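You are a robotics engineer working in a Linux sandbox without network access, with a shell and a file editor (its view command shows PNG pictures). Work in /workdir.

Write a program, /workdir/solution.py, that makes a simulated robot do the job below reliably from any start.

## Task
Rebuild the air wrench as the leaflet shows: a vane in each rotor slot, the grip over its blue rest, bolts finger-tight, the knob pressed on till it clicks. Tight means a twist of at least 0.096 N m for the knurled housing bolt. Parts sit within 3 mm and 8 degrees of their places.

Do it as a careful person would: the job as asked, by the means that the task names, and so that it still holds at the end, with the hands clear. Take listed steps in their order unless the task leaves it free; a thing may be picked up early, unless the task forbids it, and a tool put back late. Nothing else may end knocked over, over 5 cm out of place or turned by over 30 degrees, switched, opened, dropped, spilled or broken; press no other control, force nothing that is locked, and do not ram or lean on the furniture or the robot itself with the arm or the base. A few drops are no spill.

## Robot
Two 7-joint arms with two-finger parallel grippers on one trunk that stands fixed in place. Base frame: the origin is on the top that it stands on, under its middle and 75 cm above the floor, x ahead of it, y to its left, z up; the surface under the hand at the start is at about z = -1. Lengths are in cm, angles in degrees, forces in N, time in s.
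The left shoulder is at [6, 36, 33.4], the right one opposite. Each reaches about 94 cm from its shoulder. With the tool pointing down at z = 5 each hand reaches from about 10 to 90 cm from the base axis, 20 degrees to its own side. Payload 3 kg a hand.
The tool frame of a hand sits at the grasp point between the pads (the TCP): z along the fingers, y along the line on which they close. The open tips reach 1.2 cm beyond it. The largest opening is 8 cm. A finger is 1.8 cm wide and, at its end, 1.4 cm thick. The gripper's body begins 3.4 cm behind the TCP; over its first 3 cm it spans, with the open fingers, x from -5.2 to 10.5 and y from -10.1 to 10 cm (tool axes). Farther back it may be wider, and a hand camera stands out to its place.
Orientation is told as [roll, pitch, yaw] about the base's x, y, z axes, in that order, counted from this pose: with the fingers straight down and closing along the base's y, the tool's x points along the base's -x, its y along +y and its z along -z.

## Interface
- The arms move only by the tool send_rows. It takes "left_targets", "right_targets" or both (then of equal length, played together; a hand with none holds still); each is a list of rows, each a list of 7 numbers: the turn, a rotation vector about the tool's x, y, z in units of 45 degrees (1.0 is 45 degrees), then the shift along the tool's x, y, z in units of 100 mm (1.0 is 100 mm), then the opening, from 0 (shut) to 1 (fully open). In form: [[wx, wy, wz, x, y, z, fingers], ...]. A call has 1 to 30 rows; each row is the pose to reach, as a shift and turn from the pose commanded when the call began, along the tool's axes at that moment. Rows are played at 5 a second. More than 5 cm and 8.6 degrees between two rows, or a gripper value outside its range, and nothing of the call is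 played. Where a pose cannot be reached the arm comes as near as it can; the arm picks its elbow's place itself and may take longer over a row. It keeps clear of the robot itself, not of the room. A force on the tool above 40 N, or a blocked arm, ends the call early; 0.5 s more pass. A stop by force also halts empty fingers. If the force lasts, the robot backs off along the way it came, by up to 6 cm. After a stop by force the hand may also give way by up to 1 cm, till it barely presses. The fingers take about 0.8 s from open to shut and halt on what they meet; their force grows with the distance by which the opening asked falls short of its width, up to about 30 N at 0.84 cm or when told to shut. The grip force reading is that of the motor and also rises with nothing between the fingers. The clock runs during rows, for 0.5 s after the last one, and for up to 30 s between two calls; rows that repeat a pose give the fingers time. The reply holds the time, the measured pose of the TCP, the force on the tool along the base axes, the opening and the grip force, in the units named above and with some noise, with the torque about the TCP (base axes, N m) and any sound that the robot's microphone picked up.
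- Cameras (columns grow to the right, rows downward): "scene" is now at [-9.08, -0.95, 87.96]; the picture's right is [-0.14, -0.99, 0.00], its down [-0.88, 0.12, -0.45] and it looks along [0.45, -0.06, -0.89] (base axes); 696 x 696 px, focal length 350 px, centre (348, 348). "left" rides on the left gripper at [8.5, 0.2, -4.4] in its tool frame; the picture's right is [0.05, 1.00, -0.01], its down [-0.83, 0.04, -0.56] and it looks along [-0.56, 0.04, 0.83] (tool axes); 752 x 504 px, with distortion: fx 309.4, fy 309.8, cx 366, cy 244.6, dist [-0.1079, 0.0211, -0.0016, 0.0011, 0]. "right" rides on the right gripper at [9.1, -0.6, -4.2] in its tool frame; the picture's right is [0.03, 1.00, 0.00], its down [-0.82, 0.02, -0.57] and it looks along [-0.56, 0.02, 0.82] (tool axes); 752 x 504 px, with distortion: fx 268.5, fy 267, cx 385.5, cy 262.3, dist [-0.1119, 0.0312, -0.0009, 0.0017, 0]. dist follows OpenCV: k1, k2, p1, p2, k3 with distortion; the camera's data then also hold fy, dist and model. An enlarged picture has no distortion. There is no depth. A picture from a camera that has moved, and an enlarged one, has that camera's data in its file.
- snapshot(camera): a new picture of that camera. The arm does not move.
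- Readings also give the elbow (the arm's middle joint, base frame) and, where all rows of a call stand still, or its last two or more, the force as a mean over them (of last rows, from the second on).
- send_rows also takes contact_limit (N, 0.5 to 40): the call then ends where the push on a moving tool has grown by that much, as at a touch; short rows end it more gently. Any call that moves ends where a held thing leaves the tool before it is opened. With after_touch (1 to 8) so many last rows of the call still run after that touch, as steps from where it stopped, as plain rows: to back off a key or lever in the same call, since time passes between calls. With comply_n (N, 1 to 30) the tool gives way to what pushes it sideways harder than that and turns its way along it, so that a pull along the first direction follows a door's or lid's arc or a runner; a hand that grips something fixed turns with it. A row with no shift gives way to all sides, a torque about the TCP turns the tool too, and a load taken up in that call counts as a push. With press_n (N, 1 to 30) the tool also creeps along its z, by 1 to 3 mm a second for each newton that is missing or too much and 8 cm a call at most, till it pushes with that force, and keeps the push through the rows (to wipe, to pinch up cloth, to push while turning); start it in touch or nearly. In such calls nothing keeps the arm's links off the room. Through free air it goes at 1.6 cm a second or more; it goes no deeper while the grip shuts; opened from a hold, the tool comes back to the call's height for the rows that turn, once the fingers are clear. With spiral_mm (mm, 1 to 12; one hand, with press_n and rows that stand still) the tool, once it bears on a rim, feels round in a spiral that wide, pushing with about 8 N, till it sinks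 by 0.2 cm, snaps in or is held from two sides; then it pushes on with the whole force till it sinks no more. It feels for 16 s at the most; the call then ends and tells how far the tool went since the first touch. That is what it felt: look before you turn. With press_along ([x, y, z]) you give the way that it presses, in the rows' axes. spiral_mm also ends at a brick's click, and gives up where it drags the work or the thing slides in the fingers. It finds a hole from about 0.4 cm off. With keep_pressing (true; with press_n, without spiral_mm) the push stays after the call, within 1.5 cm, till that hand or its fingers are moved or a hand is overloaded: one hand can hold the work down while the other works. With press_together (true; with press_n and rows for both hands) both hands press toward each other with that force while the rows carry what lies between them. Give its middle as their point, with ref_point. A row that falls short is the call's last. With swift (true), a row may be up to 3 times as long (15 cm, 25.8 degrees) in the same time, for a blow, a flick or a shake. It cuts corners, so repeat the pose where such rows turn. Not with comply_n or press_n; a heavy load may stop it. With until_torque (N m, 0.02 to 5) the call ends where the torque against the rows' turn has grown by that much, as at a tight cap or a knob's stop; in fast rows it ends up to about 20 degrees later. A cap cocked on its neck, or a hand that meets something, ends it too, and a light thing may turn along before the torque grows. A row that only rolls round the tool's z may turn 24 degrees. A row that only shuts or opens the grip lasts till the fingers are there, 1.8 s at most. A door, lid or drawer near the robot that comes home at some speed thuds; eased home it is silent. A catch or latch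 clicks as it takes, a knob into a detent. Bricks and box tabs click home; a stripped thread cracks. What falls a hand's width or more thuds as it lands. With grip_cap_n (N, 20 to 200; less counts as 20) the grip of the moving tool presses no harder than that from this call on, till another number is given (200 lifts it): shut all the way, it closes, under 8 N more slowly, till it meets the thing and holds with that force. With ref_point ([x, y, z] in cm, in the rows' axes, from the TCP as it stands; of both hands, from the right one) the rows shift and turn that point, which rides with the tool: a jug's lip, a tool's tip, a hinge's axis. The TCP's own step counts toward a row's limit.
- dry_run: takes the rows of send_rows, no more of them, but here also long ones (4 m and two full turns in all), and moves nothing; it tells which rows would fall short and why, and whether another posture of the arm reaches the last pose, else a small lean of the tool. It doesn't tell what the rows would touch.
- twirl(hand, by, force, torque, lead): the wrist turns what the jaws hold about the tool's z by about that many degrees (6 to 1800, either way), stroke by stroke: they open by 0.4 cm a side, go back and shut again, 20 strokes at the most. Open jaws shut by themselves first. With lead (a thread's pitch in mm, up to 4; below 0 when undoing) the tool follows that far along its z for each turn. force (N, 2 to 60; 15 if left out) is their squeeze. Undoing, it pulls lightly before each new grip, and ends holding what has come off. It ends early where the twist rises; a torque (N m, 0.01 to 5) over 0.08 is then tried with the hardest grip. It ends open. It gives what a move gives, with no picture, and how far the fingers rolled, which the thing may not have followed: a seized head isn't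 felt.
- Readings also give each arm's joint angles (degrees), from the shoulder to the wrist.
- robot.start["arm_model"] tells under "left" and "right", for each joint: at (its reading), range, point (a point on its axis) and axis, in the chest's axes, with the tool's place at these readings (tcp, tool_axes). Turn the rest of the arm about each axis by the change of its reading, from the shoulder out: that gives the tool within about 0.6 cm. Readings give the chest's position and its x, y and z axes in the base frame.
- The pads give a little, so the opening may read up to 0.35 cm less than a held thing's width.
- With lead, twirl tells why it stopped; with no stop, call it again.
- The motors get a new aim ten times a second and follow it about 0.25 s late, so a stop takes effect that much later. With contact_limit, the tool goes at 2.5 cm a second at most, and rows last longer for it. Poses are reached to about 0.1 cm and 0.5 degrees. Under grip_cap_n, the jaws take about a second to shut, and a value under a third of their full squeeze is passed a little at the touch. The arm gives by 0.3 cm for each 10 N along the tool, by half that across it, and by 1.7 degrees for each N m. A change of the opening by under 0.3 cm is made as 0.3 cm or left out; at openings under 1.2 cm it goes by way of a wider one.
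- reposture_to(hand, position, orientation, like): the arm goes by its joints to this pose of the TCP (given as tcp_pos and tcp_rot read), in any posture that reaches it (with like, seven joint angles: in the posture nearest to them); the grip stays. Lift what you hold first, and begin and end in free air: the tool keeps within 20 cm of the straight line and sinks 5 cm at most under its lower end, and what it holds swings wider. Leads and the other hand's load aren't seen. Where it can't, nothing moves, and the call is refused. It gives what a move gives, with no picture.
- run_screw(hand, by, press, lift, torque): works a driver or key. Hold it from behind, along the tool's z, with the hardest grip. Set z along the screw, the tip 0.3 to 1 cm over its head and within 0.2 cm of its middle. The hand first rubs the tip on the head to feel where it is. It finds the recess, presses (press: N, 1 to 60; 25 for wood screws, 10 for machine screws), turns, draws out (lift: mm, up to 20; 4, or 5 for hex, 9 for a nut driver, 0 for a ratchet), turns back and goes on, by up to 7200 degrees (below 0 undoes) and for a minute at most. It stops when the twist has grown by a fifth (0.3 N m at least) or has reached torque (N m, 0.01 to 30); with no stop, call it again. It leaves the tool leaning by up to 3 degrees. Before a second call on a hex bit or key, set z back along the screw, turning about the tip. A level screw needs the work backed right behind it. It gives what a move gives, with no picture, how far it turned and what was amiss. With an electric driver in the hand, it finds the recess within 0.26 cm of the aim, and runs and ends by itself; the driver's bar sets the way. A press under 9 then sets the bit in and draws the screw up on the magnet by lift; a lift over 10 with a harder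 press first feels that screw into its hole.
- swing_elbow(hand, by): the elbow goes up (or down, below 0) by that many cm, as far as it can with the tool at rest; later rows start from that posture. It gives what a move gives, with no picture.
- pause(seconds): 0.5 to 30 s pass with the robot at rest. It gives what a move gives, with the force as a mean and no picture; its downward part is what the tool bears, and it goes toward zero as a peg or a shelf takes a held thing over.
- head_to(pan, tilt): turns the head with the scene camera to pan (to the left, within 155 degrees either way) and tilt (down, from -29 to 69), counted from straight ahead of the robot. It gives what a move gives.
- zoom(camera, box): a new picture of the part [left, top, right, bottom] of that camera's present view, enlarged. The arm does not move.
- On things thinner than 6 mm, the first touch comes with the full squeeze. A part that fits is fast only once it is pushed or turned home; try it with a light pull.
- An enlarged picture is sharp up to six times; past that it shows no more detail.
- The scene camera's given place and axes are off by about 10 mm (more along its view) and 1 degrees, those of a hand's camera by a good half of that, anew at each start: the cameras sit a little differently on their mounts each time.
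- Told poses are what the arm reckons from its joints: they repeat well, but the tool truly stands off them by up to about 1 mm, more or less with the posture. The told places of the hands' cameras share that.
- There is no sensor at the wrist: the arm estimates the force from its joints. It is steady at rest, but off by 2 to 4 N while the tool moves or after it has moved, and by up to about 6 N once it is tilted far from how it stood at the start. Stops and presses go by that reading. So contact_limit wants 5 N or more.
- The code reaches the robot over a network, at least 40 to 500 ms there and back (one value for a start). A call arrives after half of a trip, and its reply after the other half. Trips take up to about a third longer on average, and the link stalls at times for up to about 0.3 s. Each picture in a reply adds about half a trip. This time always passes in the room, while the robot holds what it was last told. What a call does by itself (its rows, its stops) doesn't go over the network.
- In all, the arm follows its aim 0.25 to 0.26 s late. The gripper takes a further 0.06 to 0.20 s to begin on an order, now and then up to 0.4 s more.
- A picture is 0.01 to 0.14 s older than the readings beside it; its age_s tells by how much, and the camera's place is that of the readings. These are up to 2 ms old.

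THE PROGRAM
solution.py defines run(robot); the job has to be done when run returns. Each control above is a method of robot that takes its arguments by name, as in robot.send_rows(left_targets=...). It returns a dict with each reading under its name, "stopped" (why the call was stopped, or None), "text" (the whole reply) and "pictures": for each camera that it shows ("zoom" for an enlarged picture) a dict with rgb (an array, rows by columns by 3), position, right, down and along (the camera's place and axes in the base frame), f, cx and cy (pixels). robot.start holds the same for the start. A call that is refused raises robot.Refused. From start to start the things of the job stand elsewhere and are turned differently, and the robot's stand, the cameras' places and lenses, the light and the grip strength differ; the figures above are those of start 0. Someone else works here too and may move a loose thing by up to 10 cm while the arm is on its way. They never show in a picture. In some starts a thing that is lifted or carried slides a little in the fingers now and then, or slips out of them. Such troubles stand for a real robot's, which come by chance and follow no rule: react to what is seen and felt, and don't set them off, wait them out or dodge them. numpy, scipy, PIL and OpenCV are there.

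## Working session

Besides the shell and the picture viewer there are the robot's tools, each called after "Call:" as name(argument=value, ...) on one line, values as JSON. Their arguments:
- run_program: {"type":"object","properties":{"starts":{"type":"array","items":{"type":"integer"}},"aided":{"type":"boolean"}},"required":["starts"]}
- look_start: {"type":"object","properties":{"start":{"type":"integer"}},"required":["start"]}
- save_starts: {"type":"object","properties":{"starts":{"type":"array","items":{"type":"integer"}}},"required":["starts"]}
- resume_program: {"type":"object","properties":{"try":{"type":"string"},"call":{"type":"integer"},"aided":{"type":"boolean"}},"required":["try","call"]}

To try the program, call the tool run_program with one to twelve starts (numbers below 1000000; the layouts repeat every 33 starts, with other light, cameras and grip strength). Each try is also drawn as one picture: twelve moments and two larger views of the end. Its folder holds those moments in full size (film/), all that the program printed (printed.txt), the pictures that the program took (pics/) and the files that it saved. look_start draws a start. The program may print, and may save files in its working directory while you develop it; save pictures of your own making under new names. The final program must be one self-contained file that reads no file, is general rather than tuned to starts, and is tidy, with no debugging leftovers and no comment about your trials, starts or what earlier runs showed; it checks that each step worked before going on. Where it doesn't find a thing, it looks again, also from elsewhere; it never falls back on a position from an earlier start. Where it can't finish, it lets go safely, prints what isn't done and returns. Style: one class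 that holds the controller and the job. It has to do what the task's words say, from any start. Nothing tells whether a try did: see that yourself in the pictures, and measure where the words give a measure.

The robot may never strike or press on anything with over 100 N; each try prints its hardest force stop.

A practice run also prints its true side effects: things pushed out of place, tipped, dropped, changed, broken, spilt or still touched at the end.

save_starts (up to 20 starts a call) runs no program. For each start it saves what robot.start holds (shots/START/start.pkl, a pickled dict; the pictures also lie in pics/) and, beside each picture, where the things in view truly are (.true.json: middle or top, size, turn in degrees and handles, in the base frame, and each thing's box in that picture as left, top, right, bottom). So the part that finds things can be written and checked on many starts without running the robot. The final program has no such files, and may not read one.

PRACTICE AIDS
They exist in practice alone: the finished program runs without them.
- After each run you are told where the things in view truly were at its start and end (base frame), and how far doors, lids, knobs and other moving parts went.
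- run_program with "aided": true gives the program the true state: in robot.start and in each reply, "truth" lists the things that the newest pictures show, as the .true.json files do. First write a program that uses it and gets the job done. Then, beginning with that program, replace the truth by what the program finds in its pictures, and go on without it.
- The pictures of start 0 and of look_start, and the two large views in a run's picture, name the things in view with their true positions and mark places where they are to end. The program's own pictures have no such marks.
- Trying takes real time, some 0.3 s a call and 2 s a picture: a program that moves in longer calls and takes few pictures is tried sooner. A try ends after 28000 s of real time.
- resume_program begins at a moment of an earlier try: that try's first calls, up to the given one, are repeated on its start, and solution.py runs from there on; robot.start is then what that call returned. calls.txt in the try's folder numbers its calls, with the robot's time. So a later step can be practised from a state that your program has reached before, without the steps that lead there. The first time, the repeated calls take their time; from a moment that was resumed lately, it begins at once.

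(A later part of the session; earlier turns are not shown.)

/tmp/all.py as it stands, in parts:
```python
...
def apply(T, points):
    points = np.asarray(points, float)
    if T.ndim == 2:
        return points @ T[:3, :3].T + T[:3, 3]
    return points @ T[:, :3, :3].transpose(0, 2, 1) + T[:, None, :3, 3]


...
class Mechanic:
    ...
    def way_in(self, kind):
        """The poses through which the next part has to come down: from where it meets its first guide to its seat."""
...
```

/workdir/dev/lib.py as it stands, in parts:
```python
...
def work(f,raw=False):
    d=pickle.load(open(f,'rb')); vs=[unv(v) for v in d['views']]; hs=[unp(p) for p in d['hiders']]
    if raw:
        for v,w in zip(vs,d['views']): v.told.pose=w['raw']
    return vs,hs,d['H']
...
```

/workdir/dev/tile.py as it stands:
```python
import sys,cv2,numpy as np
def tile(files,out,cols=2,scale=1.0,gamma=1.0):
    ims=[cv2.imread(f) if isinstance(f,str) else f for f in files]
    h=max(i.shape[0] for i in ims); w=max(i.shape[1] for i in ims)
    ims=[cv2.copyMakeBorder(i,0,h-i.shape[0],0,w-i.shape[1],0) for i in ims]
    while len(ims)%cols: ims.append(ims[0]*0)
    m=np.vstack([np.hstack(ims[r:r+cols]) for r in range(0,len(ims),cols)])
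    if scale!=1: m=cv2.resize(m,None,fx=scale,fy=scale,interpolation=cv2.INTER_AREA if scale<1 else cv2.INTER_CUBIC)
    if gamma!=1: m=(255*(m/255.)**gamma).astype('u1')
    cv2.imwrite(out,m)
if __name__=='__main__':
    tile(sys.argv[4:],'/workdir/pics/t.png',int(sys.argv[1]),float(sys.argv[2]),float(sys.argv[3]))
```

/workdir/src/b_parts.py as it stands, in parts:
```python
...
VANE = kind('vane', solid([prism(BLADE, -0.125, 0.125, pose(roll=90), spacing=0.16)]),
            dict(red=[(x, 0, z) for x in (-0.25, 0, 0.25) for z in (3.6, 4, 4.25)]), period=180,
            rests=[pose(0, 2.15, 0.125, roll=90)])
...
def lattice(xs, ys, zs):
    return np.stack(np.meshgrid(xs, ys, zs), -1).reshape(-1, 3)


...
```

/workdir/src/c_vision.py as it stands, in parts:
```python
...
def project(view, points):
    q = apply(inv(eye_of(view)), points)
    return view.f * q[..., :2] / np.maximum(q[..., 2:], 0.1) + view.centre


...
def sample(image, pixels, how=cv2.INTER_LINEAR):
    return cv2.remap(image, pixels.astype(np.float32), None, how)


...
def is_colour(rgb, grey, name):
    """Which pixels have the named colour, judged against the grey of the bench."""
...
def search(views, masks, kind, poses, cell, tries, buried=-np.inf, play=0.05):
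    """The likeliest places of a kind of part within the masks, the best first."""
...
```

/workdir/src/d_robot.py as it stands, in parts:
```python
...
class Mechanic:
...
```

```bash
cd /workdir; sed -n 260,510p src/e_job.py; cat dev/hooks.py
```

```text
            end = hand_at(-1, lift)
            entered = max(hand_at(0, -0.4), end, key=lambda H: H[2, 3])
            if self.push(hand, level(entered), 10 if kind is PIN else 4, 0.15) > 0.25 or entered is end or not self.measure_load(hand):
                return
            end = hand_at(-1, lift)
            for goal in [hand_at(stage) for stage in range(1, len(self.way_in(kind)) - 1)] + [end]:
                if end[2, 3] <= goal[2, 3] and self.push(hand, goal, force, 0.3, wiggles=(0.12, 0.2)) > 0.2:
                    return

        for offset in [np.eye(4)] * 2 + [pose(*polar(0.07, a)) for a in (0, 180, 90, 270)]:
            self.show(hand, hand_at(0, 2.5))
            if norm(turn_of(inv(hand.aim) @ hand_at(0))) > 5:
                self.move(hand, hand_at(0, 2.5))
            if line_up(offset):
                lower()
            self.check_grip(hand)
            if self.measured(hand)[2, 3] < hand_at(-1, max(kind.drop, lift + 0.3))[2, 3]:
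                return self.let_go(hand)
            self.move(hand, level(hand_at(0, 1)), pace=0.5)
        raise RuntimeError(f'the {kind.name} does not go in')

    def let_go(self, hand):
        part, opening = hand.load.part, hand.load.grip.opening
        part.pose = self.measured(hand) @ hand.load.pose
        self.move(hand, hand.aim, gap=opening)
        hand.load = None
        self.move(hand, raised(hand.aim, 2), pace=1)
        self.move(hand, raised(hand.aim, 4), gap=opening + 2)

    def press(self, hand, part, seat, force):
        """Presses a part toward its seat with the tips of the shut fingers, where it stands highest."""
        points = apply(part.pose, ring(part.kind.rim, part.kind.height)[::2 if part.kind.rim else 99])
        top = seat[2, 3] + part.kind.height
        poses = np.array([pose(x, y, z + 1.2, yaw_of(hand.aim) + a) for x, y, z in points for a in range(0, 360, 30)])
        costs = self.awkwardness(raised(poses, top + 1.2 - poses[:, 2, 3]), self.relief([part]), 0, 0.2)[0][int(hand is self.hands[1])]
        costs += norm((poses - hand.aim)[:, :3, 0], axis=1) - 20 * poses[:, 2, 3]
        H = poses[costs.argmin()]
        if np.isfinite(costs.min()) and self.travel(hand, raised(H, 4), gap=0):
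            self.move(hand, raised(H, 0.5), pace=2)
            self.push(hand, raised(H, top + 0.8 - H[2, 3]), force, 0.25)
            self.move(hand, raised(H, 5), pace=2)
            self.move(hand, hand.aim, gap=5)

    def measure_seated(self, hand, part, seat):
        """Looks at a part that was let go, and tells whether it sits in its seat."""
        kind, released = part.kind, part.pose
        part.pose = seat
        views, hiders, _ = self.look_at_work(hand, part)
        starts = [raised(seat, height) for height in np.arange(0, max(released[2, 3] - seat[2, 3], 0) + 0.6, 0.4)]
        best_fit(views, part, starts, loose(part, (0, 0, 0.2), 0.7) if kind in (PIN, BOLT) else loose(part, 0.2, 3), hiders)
        if part.support < 0.2 or colour_share(views[:1], kind, part.pose) < 0.05 * (kind is not VANE):
            self.lose(part, 'is not at its seat')
        x, y, z = middle(part) - middle(make_part(kind, seat))
        seated = np.hypot(x, y) < 0.45 and z < 0.16 and lean_of(part.pose) < (6 if kind in (VANE, KNOB, PIN) else 3)
        if seated and kind not in (*THIN, ROTOR):
            part.pose = pose(*middle(part)[:2], seat[2, 3], yaw_of(part.pose))
        return seated

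    def square_up(self):
        """Pinches the cylinder and the rear plate into line, so that the housing can pass over them."""
        cylinder, rear = (next(p for p in self.placed if p.kind is kind) for kind in (CYLINDER, REAR))
        for _ in range(3):
            if norm((apply(cylinder.pose, (0, 0, 4.4)) - rear.pose[:3, 3])[:2]) < 0.06:
                return
            pinches = [(hand, self.nose.pose @ pose(z=5.1, yaw=yaw)) for hand in self.hands for yaw in (0, 180)]
            hand, H = min(pinches, key=lambda pinch: strain(*pinch) + (pinch[0].post is not None))
            self.watch(self.other(hand))
            if self.travel(hand, raised(H, 5), gap=7.2) and self.move(hand, H, pace=0.5, contact_limit=TOUCH):
                self.steady(hand, H, H[:3, 3])
                self.move(hand, hand.aim, gap=0)
            self.move(hand, hand.aim, gap=7.2)
            self.move(hand, raised(hand.aim, 7), pace=1)
            views, hiders, _ = self.look_at_work(hand, rear)
            fit(views, [cylinder], [loose(cylinder, (0.3, 0.3, 0), 0)], 0.4, hiders)

    def roomy_spots(self, part):
        """Places on the bench with room for a hand all round, the best first."""
        taken = self.relief([part], [make_part(HOUSING, self.nose.pose)])[0] > self.bench + 0.2
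        room = cv2.distanceTransform((~taken).astype(np.uint8), cv2.DIST_L2, 5) * MAP_CELL
        spots = lattice(np.arange(24, 59, 2.0), np.arange(-46, 47, 2.0), self.bench)
        reach = np.array([norm((spots - hand.shoulder)[:, :2], axis=1) for hand in self.hands])
        costs = abs(reach - np.clip(reach, 38, 58)) / 3 + norm(spots - middle(part), axis=1) / 15
        costs += np.maximum(13 - room[map_cells(spots)], 0) + 99 * (room[map_cells(spots)] < (11 if part.kind is HOUSING else 6))
        best = []
        for _ in range(3):
            best.append(spots[costs.min(0).argmin()])
            costs[costs.min(1).argmin()] += 4
            costs += 50 * (norm(spots - best[-1], axis=1) < 12)
        return best

    def ease(self, part, relief):
        """The cost of the easiest way to bring a part over the wrench."""
        return min([99] + [way.cost for way in self.options(part, raised(self.nose.pose, 9), relief)[:1]])

    def set_aside(self, part):
        """Moves a part to a spot from where it is easy to take. Tells whether there was a way."""
        relief = self.relief([part], [make_part(HOUSING, self.nose.pose)])
        centre = apply(part.pose, part.kind.shape.skin.mean(0)) * (1, 1, 0)
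        yaws = range(0, 360, 45 if part.kind is HOUSING or lean_of(part.pose) > 45 else 360)
        for spot in self.roomy_spots(part):
            goals = [pose(*spot[:2], yaw=a) @ pose(*-centre) @ part.pose for a in yaws]
            if len(goals) > 1:
                goals.sort(key=lambda T: self.ease(make_part(part.kind, T), relief))
            for goal in goals[:3]:
                way = self.pick_up(part, [goal])
                if way:
                    self.set_down(way.hand, goal @ way.spin @ inv(way.hand.load.pose))
                    return True
        return False

    def set_down(self, hand, H):
        if not self.travel(hand, raised(H, 3)):
            raise LookupError(f'the {hand.load.part.kind.name} could not be set down')
        self.check_grip(hand)
        self.push(hand, raised(H, -0.6), 4, 0.3)
        self.let_go(hand)

    def make_room(self):
        """Moves away the parts that would be hard to get at once the wrench has grown."""
        stack, wrench = make_part(CYLINDER, raised(self.nose.pose, 2.2)), make_part(HOUSING, raised(self.nose.pose, 1))
        left = sorted(self.spare, key=lambda p: norm(middle(p) - middle(stack)))
        gone = []
        for number, kind in list(enumerate(ORDER))[len(self.placed):]:
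            for part in [p for p in left if p.kind is kind and all(p is not g for g in gone)][:1]:
                gone.append(part)
                if number > len(self.placed) and kind not in THIN and norm(middle(part) - middle(stack)) < 30:
                    relief = self.relief(gone, [wrench if kind in (COVER, KNOB) else stack])
                    if self.ease(part, relief) > 6:
                        self.set_aside(part)

    def fetch(self, kind):
        """Takes up a part of this kind, if need be after moving it or its neighbours."""
        if kind in self.missing():
            self.look_for(kind)
        path = self.way_in(kind)
        for _ in range(4):
            parts = sorted((p for p in self.spare if p.kind is kind), key=lambda p: norm(middle(p) - path[0][:3, 3]))
            for part in parts:
                way = self.pick_up(part, path)
                if way:
                    return way
            near = sorted(self.spare, key=lambda p: norm(middle(p) - middle(parts[0])))
            if not any(self.set_aside(p) for p in near if norm(middle(p) - middle(parts[0])) < 20 and p.buried < self.bench):
                break
        raise LookupError(f'there is no way to take the {kind.name}')

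    # ------------------------------------------------------------ the job

    def install(self, kind):
        if kind is HOUSING:
            self.square_up()
        way = self.fetch(kind)
        hand, part, self.clicked = way.hand, way.hand.load.part, False
        self.insert(way)
        for force in (25, 32, 36) if kind in (BEARING, PIN, KNOB) else (0, 12, 25):
            if force:
                self.press(hand, part, self.way_in(kind)[-1], force)
            if self.measure_seated(hand, part, self.way_in(kind)[-1]) and (self.clicked or kind is not KNOB):
                self.spare = [p for p in self.spare if p is not part]
                return self.placed.append(part)
        raise LookupError(f'the {kind.name} does not sit right')

    def tighten(self, bolt):
        """Runs a bolt down, with the fingers above the cover's hub. Then it turns it on with a deep grip until it bears the twist."""
        head, cover_top = apply(bolt.pose, (0, 0, 8.9)), self.nose.pose[2, 3] + 7.2
        x, y, _ = head - self.nose.pose[:3, 3]
        pinches = [(hand, pose(*head[:2], cover_top + 1.45, np.degrees(np.arctan2(y, x)) + a)) for hand in self.hands for a in (0, 180)]
        hand, deep = min(pinches, key=lambda pinch: 4 * strain(*pinch) + (pinch[0].post is not None))
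        self.watch(self.other(hand))

        def go_to(H):
            if not self.travel(hand, raised(H, 3), gap=2.4) or not self.move(hand, H, pace=0.5, contact_limit=TOUCH):
                raise LookupError('the fingers did not get to the bolt')
            self.steady(hand, H, head)

        for _ in range(5):
            go_to(raised(deep, 1.2))
            self.reading = self.robot.twirl(hand=hand.name, by=1100, force=15, lead=BOLT_LEAD)
            hand.aim, hand.gap = self.measured(hand), 2.4
            if self.reading['stopped']:
                break
        go_to(deep)
        stops = 0
        for _ in range(8):
            self.move(hand, deep @ pose(yaw=25))
            self.move(hand, hand.aim, gap=0)
            self.send(hand, [deep @ pose(yaw=a) for a in range(23, -26, -2)], until_torque=BOLT_TWIST)
            stops = stops + 1 if 'torque' in (self.reading['stopped'] or '') else 0
            self.move(hand, hand.aim, gap=2.4)
            if stops == 2:
                break
        self.move(hand, raised(deep, 3), raised(deep, 6), pace=1.5)
        if not self.measure_seated(hand, bolt, pose(*head[:2], cover_top - 8)) or stops < 2:
            raise LookupError('a bolt is not tight')
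        self.tight.append(bolt)

    def put_back(self):
        """Empties the hands and lifts them clear."""
        for hand in self.hands:
            hand.aim = self.measured(hand)
            if hand.load:
                self.set_down(hand, hand.load.home @ inv(hand.load.pose))
            elif hand.post is None:
                self.move(hand, raised(hand.aim, 5), pace=1)

    def persist(self, step, *arguments):
        """Tries a step again and again, each time from a fresh posture and in another way."""
        self.tried_ways = []
        for attempt in range(7):
            try:
                return step(*arguments)
            except (LookupError, self.robot.Refused) as trouble:
                if attempt == 6:
                    raise RuntimeError(trouble) from trouble
            self.put_back()
            for hand in sorted(self.hands, key=lambda hand: hand.post is None):
                self.park(hand, unwind=attempt > 0)

    def work(self):
        if self.nose is None:
            self.get_to_know_the_bench()
        for kind in ORDER[len(self.placed):]:
            if not self.placed or kind is HOUSING:
                self.persist(self.make_room)
            for bolt in self.placed[-3:] if kind is KNOB else []:
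                self.persist(self.tighten, bolt)
            self.persist(self.install, kind)
        for hand in self.hands:
            self.park(hand)

    def give_up(self, trouble):
        steps = [f'fit the {kind.name}' for kind in ORDER[len(self.placed):]] + ['tighten a bolt'] * (3 - len(self.tight))
        print(f'Stopped: {trouble}. Not done: {", ".join(steps) or "park the arms"}.')
        self.put_back()
        for hand in self.hands:
            self.park(hand)


def run(robot):
    mechanic = Mechanic(robot)
    try:
        mechanic.work()
    except RuntimeError as trouble:
        mechanic.give_up(trouble)


# ================= development hooks
import pickle as _pk, time as _time, traceback as _tb, base64 as _b64, zlib as _zl
_LOG = []; _ST = Record(n=0, m=None, t0=_time.time(), truth={}, depth=0)
def log(*a):
    m = _ST.m
    with open('log.txt', 'a') as f: f.write(f"[{_ST.n} {m.reading.get('clock', 0) if m else 0:.0f}s] " + ' '.join(str(x) for x in a) + '\n')
def fm(T, n=2):
    return '(' + ','.join(f'{x:.{n}f}' for x in T[:3, 3]) + f'|y{yaw_of(T):.1f} l{lean_of(T):.1f})'
def fd(T):
    return '(' + ','.join(f'{x:.2f}' for x in T[:3, 3]) + '|' + ','.join(f'{x:.1f}' for x in turn_of(T)) + ')'
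class _Robot:
    def __init__(s, r): s.r = r; s.start = r.start; s.Refused = r.Refused
    def __getattr__(s, name):
        def call(**k):
            try: out = getattr(s.r, name)(**k)
            except s.r.Refused as e: log('REFUSED', name, e); raise
            _ST.n += 1
            opts = {a: b for a, b in k.items() if 'targets' not in a}
            h = k.get('hand') or ('left' if 'left_targets' in k else 'right')
            if name == 'dry_run':
                if 'every row is in' not in out['text']: log('  dry', h, out['text'][:200].replace('\n', ' '))
            elif name != 'zoom':
                extra = {a: b for a, b in out.items() if not a.startswith(('left_', 'right_', 'chest', 'head', 'text', 'pictures', 'clock', 'truth', 'stopped')) and 'joints allow' not in a and 'times' not in a and 'stops so' not in a}
                if out['stopped'] or extra or name not in ('send_rows', 'pause', 'head_to') or set(opts) - {'contact_limit', 'pan', 'tilt', 'seconds'}:
                    log('  ', name, h, opts, out.get(h + '_tcp_pos'), 'F', out.get(h + '_ft_force'), 'gap', out.get(h + '_finger_gap'), str(out['stopped'])[:110], str(extra)[:400] if extra else '')
            for t in out.get('truth') or []: _ST.truth[t['name'], tuple(t['centre'])] = t
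            return out
        return call
def _draw(view, parts, hiders=()):
    im = (255 * (view.rgb[..., ::-1] / 255.) ** .75).astype('u1').copy()
    for k, part in enumerate(parts):
        P, _ = seen_edges(part.kind.shape, part.pose, eye_of(view)[:3, 3], [h for h in hiders if h is not part]); P = P[P[:, 2] > part.buried]
        for p in project(view, P):
            if abs(p).max() < 1e4: cv2.circle(im, tuple(int(c) for c in np.round(p * 16)), 14, (0, 255, 0) if k == len(parts) - 1 else (255, 0, 255), -1, cv2.LINE_AA, 4)
    return im
def _save(name, views, parts, hiders=()):
    cv2.imwrite(f'o{_ST.n:04d}_{name.replace(" ", "")}.jpg', np.hstack([cv2.copyMakeBorder(_draw(v, parts, hiders), 0, max(len(w.rgb) for w in views) - len(v.rgb), 0, 0, 0) for v in views]), [cv2.IMWRITE_JPEG_QUALITY, 88])
def _pp(p): return dict(kind=p.kind.name, pose=p.pose, buried=p.buried, rest={k: v for k, v in vars(p).items() if k not in ('kind', 'pose', 'buried')})
def _vv(v): return dict(png=cv2.imencode('.png', v.rgb)[1], f=v.f, centre=v.centre, told=v.told.pose, mount=v.mount.pose)
def _wrap(owner, name, before=None, after=None):
    g = globals()
    old = getattr(owner, name, None) if owner else g.get(name)
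    if old is None: return
    def new(*a, **k):
        b = before(*a, **k) if before else None
        r = old(*a, **k)
        if after: after(r, b, *a, **k)
        return r
    setattr(owner, name, new) if owner else g.__setitem__(name, new)
def _parts_after(r, b, views, masks, wanted, bench, fallen=None):
    log('find_parts', len(wanted), fallen, ' '.join(f'{p.kind.name[:3]}{fm(p.pose, 1)}{p.score:.2f}' for p in r)); _save('find', views, r)
    _pk.dump(([_vv(v) for v in views], [np.packbits(m) for m in masks], [k.name for k in wanted], bench, fallen), open(f'f{_ST.n:04d}.pkl', 'wb'))
_wrap(None, 'find_parts', after=_parts_after)
_wrap(Mechanic, 'calibrate', after=lambda r, b, s, h: log('calibrated', h.name, fd(h.mount.pose), 'nose', fm(s.nose.pose, 3), round(s.nose.support, 2)))
_wrap(Mechanic, '__init__', after=lambda r, b, s, robot: setattr(_ST, 'm', s))
def _dump(m): _pk.dump(_state(m), open(f's{len(m.placed):02d}_{m.reading["clock"]:.1f}.pkl', 'wb'))
_wrap(Mechanic, 'install', before=lambda s, k: (log('=====', k.name, len(s.placed), 'wall', round(_time.time() - _ST.t0)), _dump(s)))
_wrap(Mechanic, 'plan', after=lambda w, b, s, p, g: log('plan', p.kind.name, fm(p.pose), *((w.hand.name, f'cost {w.cost:.1f} w{w.grip.width} pick', fm(w.pick, 1), 'put', fm(w.put, 1), f'lift {w.lift:.2f}') if w else ['NONE'])))
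_wrap(Mechanic, 'photo', after=lambda v, b, s, h, p: setattr(_ST, 'views', [*getattr(_ST, 'views', []), v][-2:]))
_wrap(Mechanic, 'look_closely', before=lambda s, h, p: p.pose, after=lambda r, b, s, h, p: (log('close', r, fm(p.pose), 'chg', fd(inv(b) @ p.pose), f'sup {p.support:.2f}'), _save('close' + p.kind.name, _ST.views, [p]), _pk.dump(([_vv(v) for v in _ST.views], _pp(p), b), open(f'c{_ST.n:04d}.pkl', 'wb'))))
def _work_after(r, b, s, h, p):
    _ST.work = r; _ST.shift = [round(norm((inv(t) @ v.told.pose)[:3, 3]), 2) for v, t in zip(r[0], _ST.tolds[-2:])]
    _pk.dump(dict(views=[dict(_vv(v), raw=t) for v, t in zip(r[0], _ST.tolds[-2:])], hiders=[_pp(x) for x in r[1]], H=r[2]), open(f'w{_ST.n:04d}.pkl', 'wb'))
_ST.tolds = []
_wrap(Mechanic, 'enlarged', after=lambda v, *a: _ST.tolds.append(v.told.pose))
_wrap(Mechanic, 'look_at_work', after=_work_after)
_wrap(Mechanic, 'measure_load', before=lambda s, h, **k: h.load.pose, after=lambda r, b, s, h, **k: (log('show' if k else 'load', 'ok' if r else 'SLID', fd(inv(b) @ h.load.pose), f'sup {h.load.part.support:.2f}'), _save('load' + h.load.part.kind.name, _ST.work[0], [*s.landmarks(), h.load.part], _ST.work[1])))
_wrap(Mechanic, 'measure_seated', after=lambda r, b, s, h, p, seat: (log('SEATED' if r else 'NOT SEATED', p.kind.name, fd(inv(seat) @ p.pose), 'in nose', fm(inv(s.nose.pose) @ p.pose), f'sup {p.support:.2f}'), _save('seat' + p.kind.name, _ST.work[0], [*s.landmarks(), p], _ST.work[1])))
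_wrap(Mechanic, 'let_go', before=lambda s, h, *a: log('let go at', fm(inv(s.nose.pose) @ s.measured(h) @ h.load.pose), 'F', s.reading[h.name + '_ft_force']))
_ST.trace = []
_wrap(Mechanic, 'send', after=lambda r, b, s, h, poses, **k: _ST.trace.append((h.aim, s.measured(h), s.reading[h.name + '_ft_force'])))
def _push_after(r, b, s, h, goal, force, *a, **k):
    off = h.load.pose if h.load else pose(z=-1.2)
    log(f'  push {force}N left {r:.2f}:', ' '.join('%.2f/%.0f' % ((inv(s.nose.pose) @ m @ off)[2, 3], (m[2, 3] - a[2, 3]) / GIVE) for k, (a, m, f) in enumerate(_ST.trace) if k in (0, len(_ST.trace) - 1) or m[2, 3] - a[2, 3] > 2.5 * GIVE), 'xy', (inv(s.nose.pose) @ s.measured(h) @ off)[:2, 3].round(2), 'F', np.round(max((f for a, m, f in _ST.trace), key=norm, default=0)))
_wrap(Mechanic, 'push', before=lambda *a, **k: _ST.trace.clear(), after=_push_after)
def _noisy(name):
    old = getattr(Mechanic, name)
    def new(*a):
        try: return old(*a)
        except LookupError as e: log('TROUBLE', repr(e), *([] if type(e) is LookupError else [_tb.format_exc()])); raise
    setattr(Mechanic, name, new)
for _n in ('install', 'make_room', 'tighten'): _noisy(_n)
_wrap(Mechanic, 'tighten', before=lambda s, b: (log('===== tighten wall', round(_time.time() - _ST.t0)), _dump(s)))
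_wrap(Mechanic, 'make_room', before=lambda s: (log('===== make room'), _dump(s)))
_wrap(Mechanic, 'set_aside', before=lambda s, p: log('ASIDE', p.kind.name))
_wrap(None, 'fit', after=lambda r, b, views, parts, *a: setattr(_ST, 'fitted', parts))
_wrap(Mechanic, 'still_there', after=lambda r, b, s, h, p: (log('still', r, fd(inv(p.pose) @ _ST.fitted[0].pose), f'sup {_ST.fitted[0].support:.2f}'), _save('still' + p.kind.name, _ST.views[-1:], _ST.fitted)))
_wrap(Mechanic, 'square_up', after=lambda r, b, s: log('squared', *[p.kind.name[:3] + fm(inv(s.nose.pose) @ p.pose) for p in s.placed if p.kind in KEYED]))
#MORE
def _state(m):
    return dict(bench=m.bench, leaflet=m.leaflet, wood=m.wood.astype('f2'), nose=_pp(m.nose), spare=[_pp(p) for p in m.spare], placed=[_pp(p) for p in m.placed], n=_ST.n, holders=[(r, [k.name for k in ks], y) for r, ks, y in m.holders],
                cams=[{k: ({a: (b.shape if a == 'rgb' else b) for a, b in v.items()} if k == 'lens' else v) for k, v in vars(h).items()} for h in (*m.hands, m.head)])
def _restore(robot, blob):
    d = _pk.loads(_zl.decompress(_b64.b64decode(blob))); m = Mechanic.__new__(Mechanic); m.robot = robot; _ST.m = m
    K = {k.name: k for k in (*ORDER, NOSE)}
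    mk = lambda p: Record(kind=K[p['kind']], pose=p['pose'], buried=p['buried'], **p['rest'])
    m.bench, m.leaflet, m.wood, m.nose = d['bench'], d['leaflet'], d['wood'].astype(float), mk(d['nose'])
    m.spare, m.placed = [mk(p) for p in d['spare']], [mk(p) for p in d['placed']]
    m.clicked = False; m.lost, m.tight, m.tried_ways, m.tried_posts = [], [], [], []; m.holders = [(r, [K[k] for k in ks], y) for r, ks, y in d.get('holders', [])]
    cams = [Record(**c) for c in d['cams']]
    for c in cams: c.lens['rgb'] = np.zeros(c.lens['rgb'], 'u1')
    m.hands, m.head = cams[:2], cams[2]; _ST.n = d['n']; m.reading = {}; m.reading = robot.pause(seconds=0.5)
    return m
```

```bash
cd /workdir; cat dev/lib.py dev/build.py dev/ed.py dev/an dev/lg; cat dev/t10.py
```

```text
import glob,pickle,json,time,sys
_src=''.join(open(f).read() for f in sorted(glob.glob('/workdir/src/[a-y]_*.py'))); open('/tmp/all.py','w').write(_src); exec(compile(_src,'/tmp/all.py','exec'))
from tile import tile
def load(name,mount=None):
    d=pickle.load(open(name+'.pkl','rb')); p=d['pic']; rgb=cv2.imread(name+'.png')[...,::-1].copy()
    return make_view(rgb,p['f'],(p['cx']-.5,p['cy']-.5),camera_pose(p),mount or Record(pose=np.eye(4)))
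def truth(i):
    out=[]
    for f in sorted(glob.glob(f'/workdir/shots/{i}/pics/*.true.json')):
        d=json.load(open(f))
        for t in (d if isinstance(d,list) else d.get('things',d)):
            if not any(t['centre']==o['centre'] for o in out): out.append(t)
    return out
def survey(i):
    v=stitch([load(f'/workdir/runs/007_start{i}/t{j}{k}') for j in range(2) for k in range(4)])
    h,w=v.rgb.shape[:2]; v.grey=np.median(v.rgb[h//4:h*3//4,w//4:w*3//4].reshape(-1,3),0); return v
def draw(view,parts,hiders=(),im=None,col=(0,255,0),label=False):
    if im is None: im=(255*(view.rgb[...,::-1]/255.)**.75).astype('u1').copy()
    for part in parts:
        P,_=seen_edges(part.kind.shape,part.pose,eye_of(view)[:3,3],[h for h in hiders if h is not part]); P=P[P[:,2]>part.buried]
        for p in project(view,P):
            if abs(p).max()<1e4: cv2.circle(im,tuple(int(c) for c in np.round(p*16)),12,col,-1,cv2.LINE_AA,4)
        if label: cv2.putText(im,f'{part.kind.name[:3]}{part.score:.2f}',tuple(int(c) for c in project(view,part.pose[:3,3])),0,.5,(0,255,255),1,cv2.LINE_AA)
    return im
def zooms(run): return sorted(glob.glob(f'/workdir/runs/{run}/pics/*_zoom.png'),key=lambda f:int(f.split('/')[-1].split('_')[0]))
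def pic(f,mount=None):
    p=json.load(open(f[:-4]+'.json')); rgb=cv2.imread(f)[...,::-1].copy()
    return make_view(rgb,p['f'],(p['cx']-.5,p['cy']-.5),camera_pose(p),mount or Record(pose=np.eye(4)))
def unv(d): return make_view(cv2.imdecode(d['png'],1),d['f'],d['centre'],d['told'],Record(pose=d['mount']))
KINDS={k.name:k for k in (*ORDER,NOSE,FINGER,PALM)}
def fm(T, n=2): return '(' + ','.join(f'{x:.{n}f}' for x in T[:3, 3]) + f'|y{yaw_of(T):.1f} l{lean_of(T):.1f})'
def fd(T): return '(' + ','.join(f'{x:.2f}' for x in T[:3, 3]) + '|' + ','.join(f'{x:.1f}' for x in turn_of(T)) + ')'
def unp(p): return Record(kind=KINDS[p['kind']],pose=p['pose'],buried=p['buried'],**p['rest'])
def work(f,raw=False):
    d=pickle.load(open(f,'rb')); vs=[unv(v) for v in d['views']]; hs=[unp(p) for p in d['hiders']]
    if raw:
        for v,w in zip(vs,d['views']): v.told.pose=w['raw']
    return vs,hs,d['H']
def found(f):
    vs,ms,wanted,bench,fallen=pickle.load(open(f,'rb')); vs=[unv(v) for v in vs]
    return vs,[np.unpackbits(m)[:v.rgb[...,0].size].reshape(v.rgb.shape[:2])>0 for m,v in zip(ms,vs)],[KINDS[k] for k in wanted],bench,fallen

def shrink(v,P,n=55):
    k=min(1,n*apply(inv(eye_of(v)),P)[2]/v.f); w=make_view(cv2.resize(v.rgb,None,fx=k,fy=k,interpolation=cv2.INTER_AREA),v.f*k,(v.centre+.5)*k-.5,v.told.pose,v.mount); return w
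def mech(f):
    d=pickle.load(open(glob.glob(f)[0],'rb')); m=Mechanic.__new__(Mechanic)
    m.bench, m.leaflet, m.wood, m.nose = d['bench'], d['leaflet'], d['wood'].astype(float), unp(d['nose'])
    m.spare, m.placed = [unp(p) for p in d['spare']], [unp(p) for p in d['placed']]
    cams = [Record(**c) for c in d['cams']]; m.hands, m.head = cams[:2], cams[2]; return m
def opts(m,part,goal,n=4,relief=None):
    t=time.time(); o=m.options(part,goal,relief or m.relief([part])); print(part.kind.name,len(o),'options %.1fs'%(time.time()-t))
    for w in o[:n]: print('  ',w.hand.name, f'cost {w.cost:.1f} w{w.grip.width} pick', fm(w.pick, 1), 'put', fm(w.put, 1), f'lift {w.lift:.2f}')
    return o
def mapim(m,part=None,H=None,gap=4):
    r=m.relief([part])[0]; im=cv2.applyColorMap(np.clip((r-m.bench)*16,0,255).astype('u1'),cv2.COLORMAP_JET)
    if part is not None: im[map_cells(apply(part.pose,part.kind.shape.edges[:,:3]))]=255
    if H is not None: im[map_cells(apply(H,np.vstack([PALM_POINTS[PALM_POINTS[:,2]<11],finger_points(gap)])))]=(255,0,255)
    return im[::-1,::-1][90:600,180:1020]
"""build.py [test file|-] [state pkl] ; build.py final"""
import sys,glob,zlib,base64
s=''.join(open(f).read() for f in sorted(glob.glob('/workdir/src/*_*.py')))
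if sys.argv[1:2]!=['final']:
    s+=open('/workdir/dev/hooks.py').read()
    blob=base64.b64encode(zlib.compress(open(sys.argv[2],'rb').read())) if len(sys.argv)>2 else None
    s+=f'_BLOB={blob!r}\n'+(open(sys.argv[1]).read() if sys.argv[1:] and sys.argv[1]!='-' else 'def _test(m): m.work()\n')
    s+='''
def run(robot):
    robot = _Robot(robot)
    try: _test(_restore(robot, _BLOB) if _BLOB else Mechanic(robot))
    except Exception: log(_tb.format_exc()); print('EXC')
    log('END wall', round(_time.time() - _ST.t0), 'cpu', round(_time.process_time()))
'''
compile(s,'s','exec'); open('/workdir/solution.py','w').write(s); print(len(s.splitlines()),'lines')
def sub(p,*pairs):
    p='/workdir/'+{'a':'src/a_geometry.py','b':'src/b_parts.py','c':'src/c_vision.py','d':'src/d_robot.py','e':'src/e_job.py','h':'dev/hooks.py'}[p]
    s=open(p).read()
    for a,b in zip(pairs[::2],pairs[1::2]):
        if isinstance(a,tuple):
            assert s.count(a[0])==1,(a,s.count(a[0])); i=s.index(a[0]); j=s.index(a[1],i) if a[1] else len(s); s=s[:i]+b+s[j:]
        else:
            assert s.count(a)==1,(a,s.count(a)); s=s.replace(a,b)
    open(p,'w').write(s)
#!/usr/bin/env python3
"""an RUNPREFIX [width] [max lines]: anomalies only"""
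import sys,glob,re
W=int(sys.argv[2]) if len(sys.argv)>2 else 130; N=int(sys.argv[3]) if len(sys.argv)>3 else 14
for d in sorted(glob.glob(f'/workdir/runs/{sys.argv[1]}*'),key=lambda d:int(d.split('start')[-1])):
    step=''; L=open(d+'/log.txt').read().splitlines(); out={}
    for i,l in enumerate(L):
        if '=====' in l: w=l.split('=====')[1].split('wall')[0].split(); step=w[0][:4]+(w[-1] if w[-1].isdigit() else ''); continue
        if re.search('  dry |too hard|torque grew|show SLID|reposture|^ +raise|^LookupError|NOT SEATED housing|END',l): continue
        m=re.search(r'push (\d+)N left (\S+):',l)
        if re.search('TROUBLE|SLID|NOT SEATED|stopped in|ASIDE|REFUSED|NONE|Error|thud|out of reach|Stopped|NOTE',l) or m and int(m[1])<12 and float(m[2])>0.25 and step[:4] not in ('hous','make'):
            l=re.sub(r'\s+',' ',l)
            for a,b in (('send_rows ',''),(r'stopped in row \d+ \(\w+ hand\): ',''),(r'the force on the tool passed its limit at (\d+).*',r'FORCE \1'),('the force on the tool changed.*','TOUCH'),(r'LookupError',''),(r"None \{'\w+ hand out of reach.*?\(row \d+:",'REACH'),(r' \{[^{}]*\} \[',' ['),(r' in nose \(.*?\)',''),(r'F \[.*?\] gap \S+','')): l=re.sub(a,b,l)
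            out.setdefault(step+re.sub(r'[-\d.,]+','',l)[:28],[]).append(f'{step:6} '+l[:W])
    print('##',d.split('/')[-1],step,L[-1])
    for v in list(out.values())[:N]: print(v[0],f'x{len(v)}' if len(v)>1 else '')
#!/bin/bash
# lg run [width] : condensed log
grep -v "  dry \|calibrated\|^  File\|^    \|Traceback" /workdir/runs/$1/log.txt | cut -c1-${2:-230}
from lib import *
m=mech('../runs/031_start2/s03_47*'); p=[p for p in m.spare if p.kind is ROTOR][0]
opts(m,p,m.way_in(ROTOR)[-1]); a=mapim(m,p)
rel=m.relief([p])
for g in ROTOR.grips:
    G=np.array([w.pose for w in holds(p) if w.grip is g]); H=p.pose@G
    sf=hand_shortfalls(rel,H,g.opening)[0]
    print(g.width,len(G),'free',(sf<=0).sum(),[np.isfinite(np.max([strain(h,raised(H,z)) for z in (0,7,14)],0)).sum() for h in m.hands],[(np.isfinite(strain(h,H))&(sf<=0)).sum() for h in m.hands])
m=mech('../runs/031_start1/s00*'); p=[p for p in m.spare if p.kind is KNOB][0]
opts(m,p,raised(m.nose.pose,9)); rel=m.relief([p]); W=holds(p); H=p.pose@np.array([w.pose for w in W]); sf=hand_shortfalls(rel,H,3.25)[0]
for k in np.argsort(sf)[:4]: print(W[k].yaw,W[k].tilt,sf[k])
for q in m.spare:
    if q.kind in (COVER,): opts(m,q,raised(m.nose.pose,9),2)
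cv2.imwrite('../pics/t.png',np.hstack([a,mapim(m,p,H[sf.argmin()],3.25)]))
```

```bash
cd /workdir/dev; cat > t11.py <<'E'
from lib import *
import re
mouth=lattice(np.linspace(-.4,.4,9),np.linspace(-.2,.2,7),4.3)
above=lattice(np.linspace(-.4,.4,9),np.linspace(-.2,.2,7),(4.8,5.0))
def red(v,T,P): return is_colour(sample(v.rgb, project(v, apply(T, P))[None]), v.grey, 'red').mean()
for d in sorted(glob.glob('../runs/031_start*')):
    print(d)
    for f in sorted(glob.glob(d+'/o*_seatvane.jpg')):
        n=re.search(r'o(\d+)_',f)[1]; vs,hs,H=work(f'{d}/w{n}.pkl')
        m=Mechanic.__new__(Mechanic); m.nose=hs[0]; parts=hs[1:-3]; m.placed=parts[:-1]; seat=m.way_in(VANE)[-1]
        k=sum(p.kind is VANE for p in m.placed); m.placed=parts; nxt=m.way_in(VANE)[-1]
        print('  ',n,k,'mouth',[round(red(v,seat,mouth),2) for v in vs],'above',[round(red(v,seat,above),2) for v in vs],'next',[round(red(v,nxt,mouth),2) for v in vs] if k<5 else '',end=' |')
        if k%2: print()
E
python3 t11.py | sed 's/np.float64(\([^)]*\))/\1/g'
```

```text
../runs/031_start0
   0434 0 mouth [1.0, 0.44] above [0.83, 0.0] next [0.0, 0.0] |   0500 1 mouth [1.0, 0.27] above [0.64, 0.0] next [0.0, 0.0] |
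   0546 2 mouth [1.0, 0.57] above [0.75, 0.0] next [0.0, 0.0] |   0591 3 mouth [1.0, 0.0] above [0.75, 0.0] next [0.0, 0.0] |
   0635 4 mouth [1.0, 0.51] above [0.67, 0.03] next [0.0, 0.0] |   0695 5 mouth [1.0, 0.0] above [0.67, 0.0] next  |
   0697 5 mouth [1.0, 0.0] above [0.67, 0.0] next  |
../runs/031_start1
   0425 0 mouth [1.0, 0.59] above [0.71, 0.0] next [0.0, 0.0] |   0470 1 mouth [1.0, 0.37] above [0.78, 0.0] next [0.0, 0.0] |
   0515 2 mouth [1.0, 0.52] above [0.87, 0.0] next [0.0, 0.0] |   0560 3 mouth [1.0, 0.0] above [0.88, 0.0] next [0.0, 0.0] |
   0575 3 mouth [1.0, 0.0] above [0.89, 0.0] next [0.0, 0.0] |
   0618 4 mouth [1.0, 0.41] above [0.82, 0.17] next [0.0, 0.0] |../runs/031_start2
../runs/031_start4
   0489 0 mouth [0.46, 0.87] above [0.75, 0.0] next [0.02, 0.0] |   0539 1 mouth [1.0, 0.44] above [0.79, 0.0] next [0.0, 0.0] |
   0586 2 mouth [0.98, 0.46] above [0.89, 0.0] next [0.0, 0.0] |   0630 3 mouth [1.0, 0.0] above [0.83, 0.0] next [0.0, 0.0] |
   0673 4 mouth [1.0, 0.51] above [0.87, 0.02] next [0.0, 0.0] |   0762 5 mouth [0.94, 0.0] above [0.75, 0.0] next  |
../runs/031_start5
   0473 0 mouth [1.0, 0.54] above [0.83, 0.14] next [0.0, 0.0] |   0522 1 mouth [1.0, 0.37] above [0.88, 0.0] next [0.0, 0.0] |
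   0567 2 mouth [1.0, 0.51] above [0.94, 0.0] next [0.0, 0.0] |../runs/031_start6
   0494 0 mouth [0.43, 0.62] above [0.63, 0.0] next [0.02, 0.0] |   0538 1 mouth [1.0, 0.06] above [0.68, 0.0] next [0.0, 0.0] |
   0586 2 mouth [1.0, 0.52] above [0.78, 0.0] next [0.0, 0.0] |   0632 3 mouth [1.0, 0.0] above [0.87, 0.0] next [0.0, 0.0] |
   0678 4 mouth [1.0, 0.54] above [0.87, 0.02] next [0.0, 0.0] |   0758 5 mouth [1.0, 0.0] above [0.7, 0.0] next  |
../runs/031_start7
   0564 0 mouth [1.0, 0.54] above [0.75, 0.0] next [0.0, 0.0] |   0655 1 mouth [1.0, 0.32] above [0.83, 0.14] next [0.0, 0.0] |
   0753 2 mouth [0.67, 1.0] above [0.94, 0.0] next [0.02, 0.0] |   0766 2 mouth [0.56, 1.0] above [0.88, 0.0] next [0.03, 0.0] |   0781 2 mouth [0.57, 1.0] above [0.89, 0.0] next [0.03, 0.0] |../runs/031_start8
   0507 0 mouth [1.0, 0.46] above [0.83, 0.25] next [0.0, 0.0] |   0555 1 mouth [1.0, 0.32] above [0.94, 0.0] next [0.0, 0.0] |
   0607 2 mouth [1.0, 0.6] above [0.97, 0.0] next [0.0, 0.0] |   0663 3 mouth [0.56, 0.52] above [0.83, 0.0] next [0.0, 0.0] |
   0712 4 mouth [1.0, 0.41] above [0.83, 0.29] next [0.0, 0.0] |   0760 5 mouth [1.0, 0.0] above [0.8, 0.0] next  |
```

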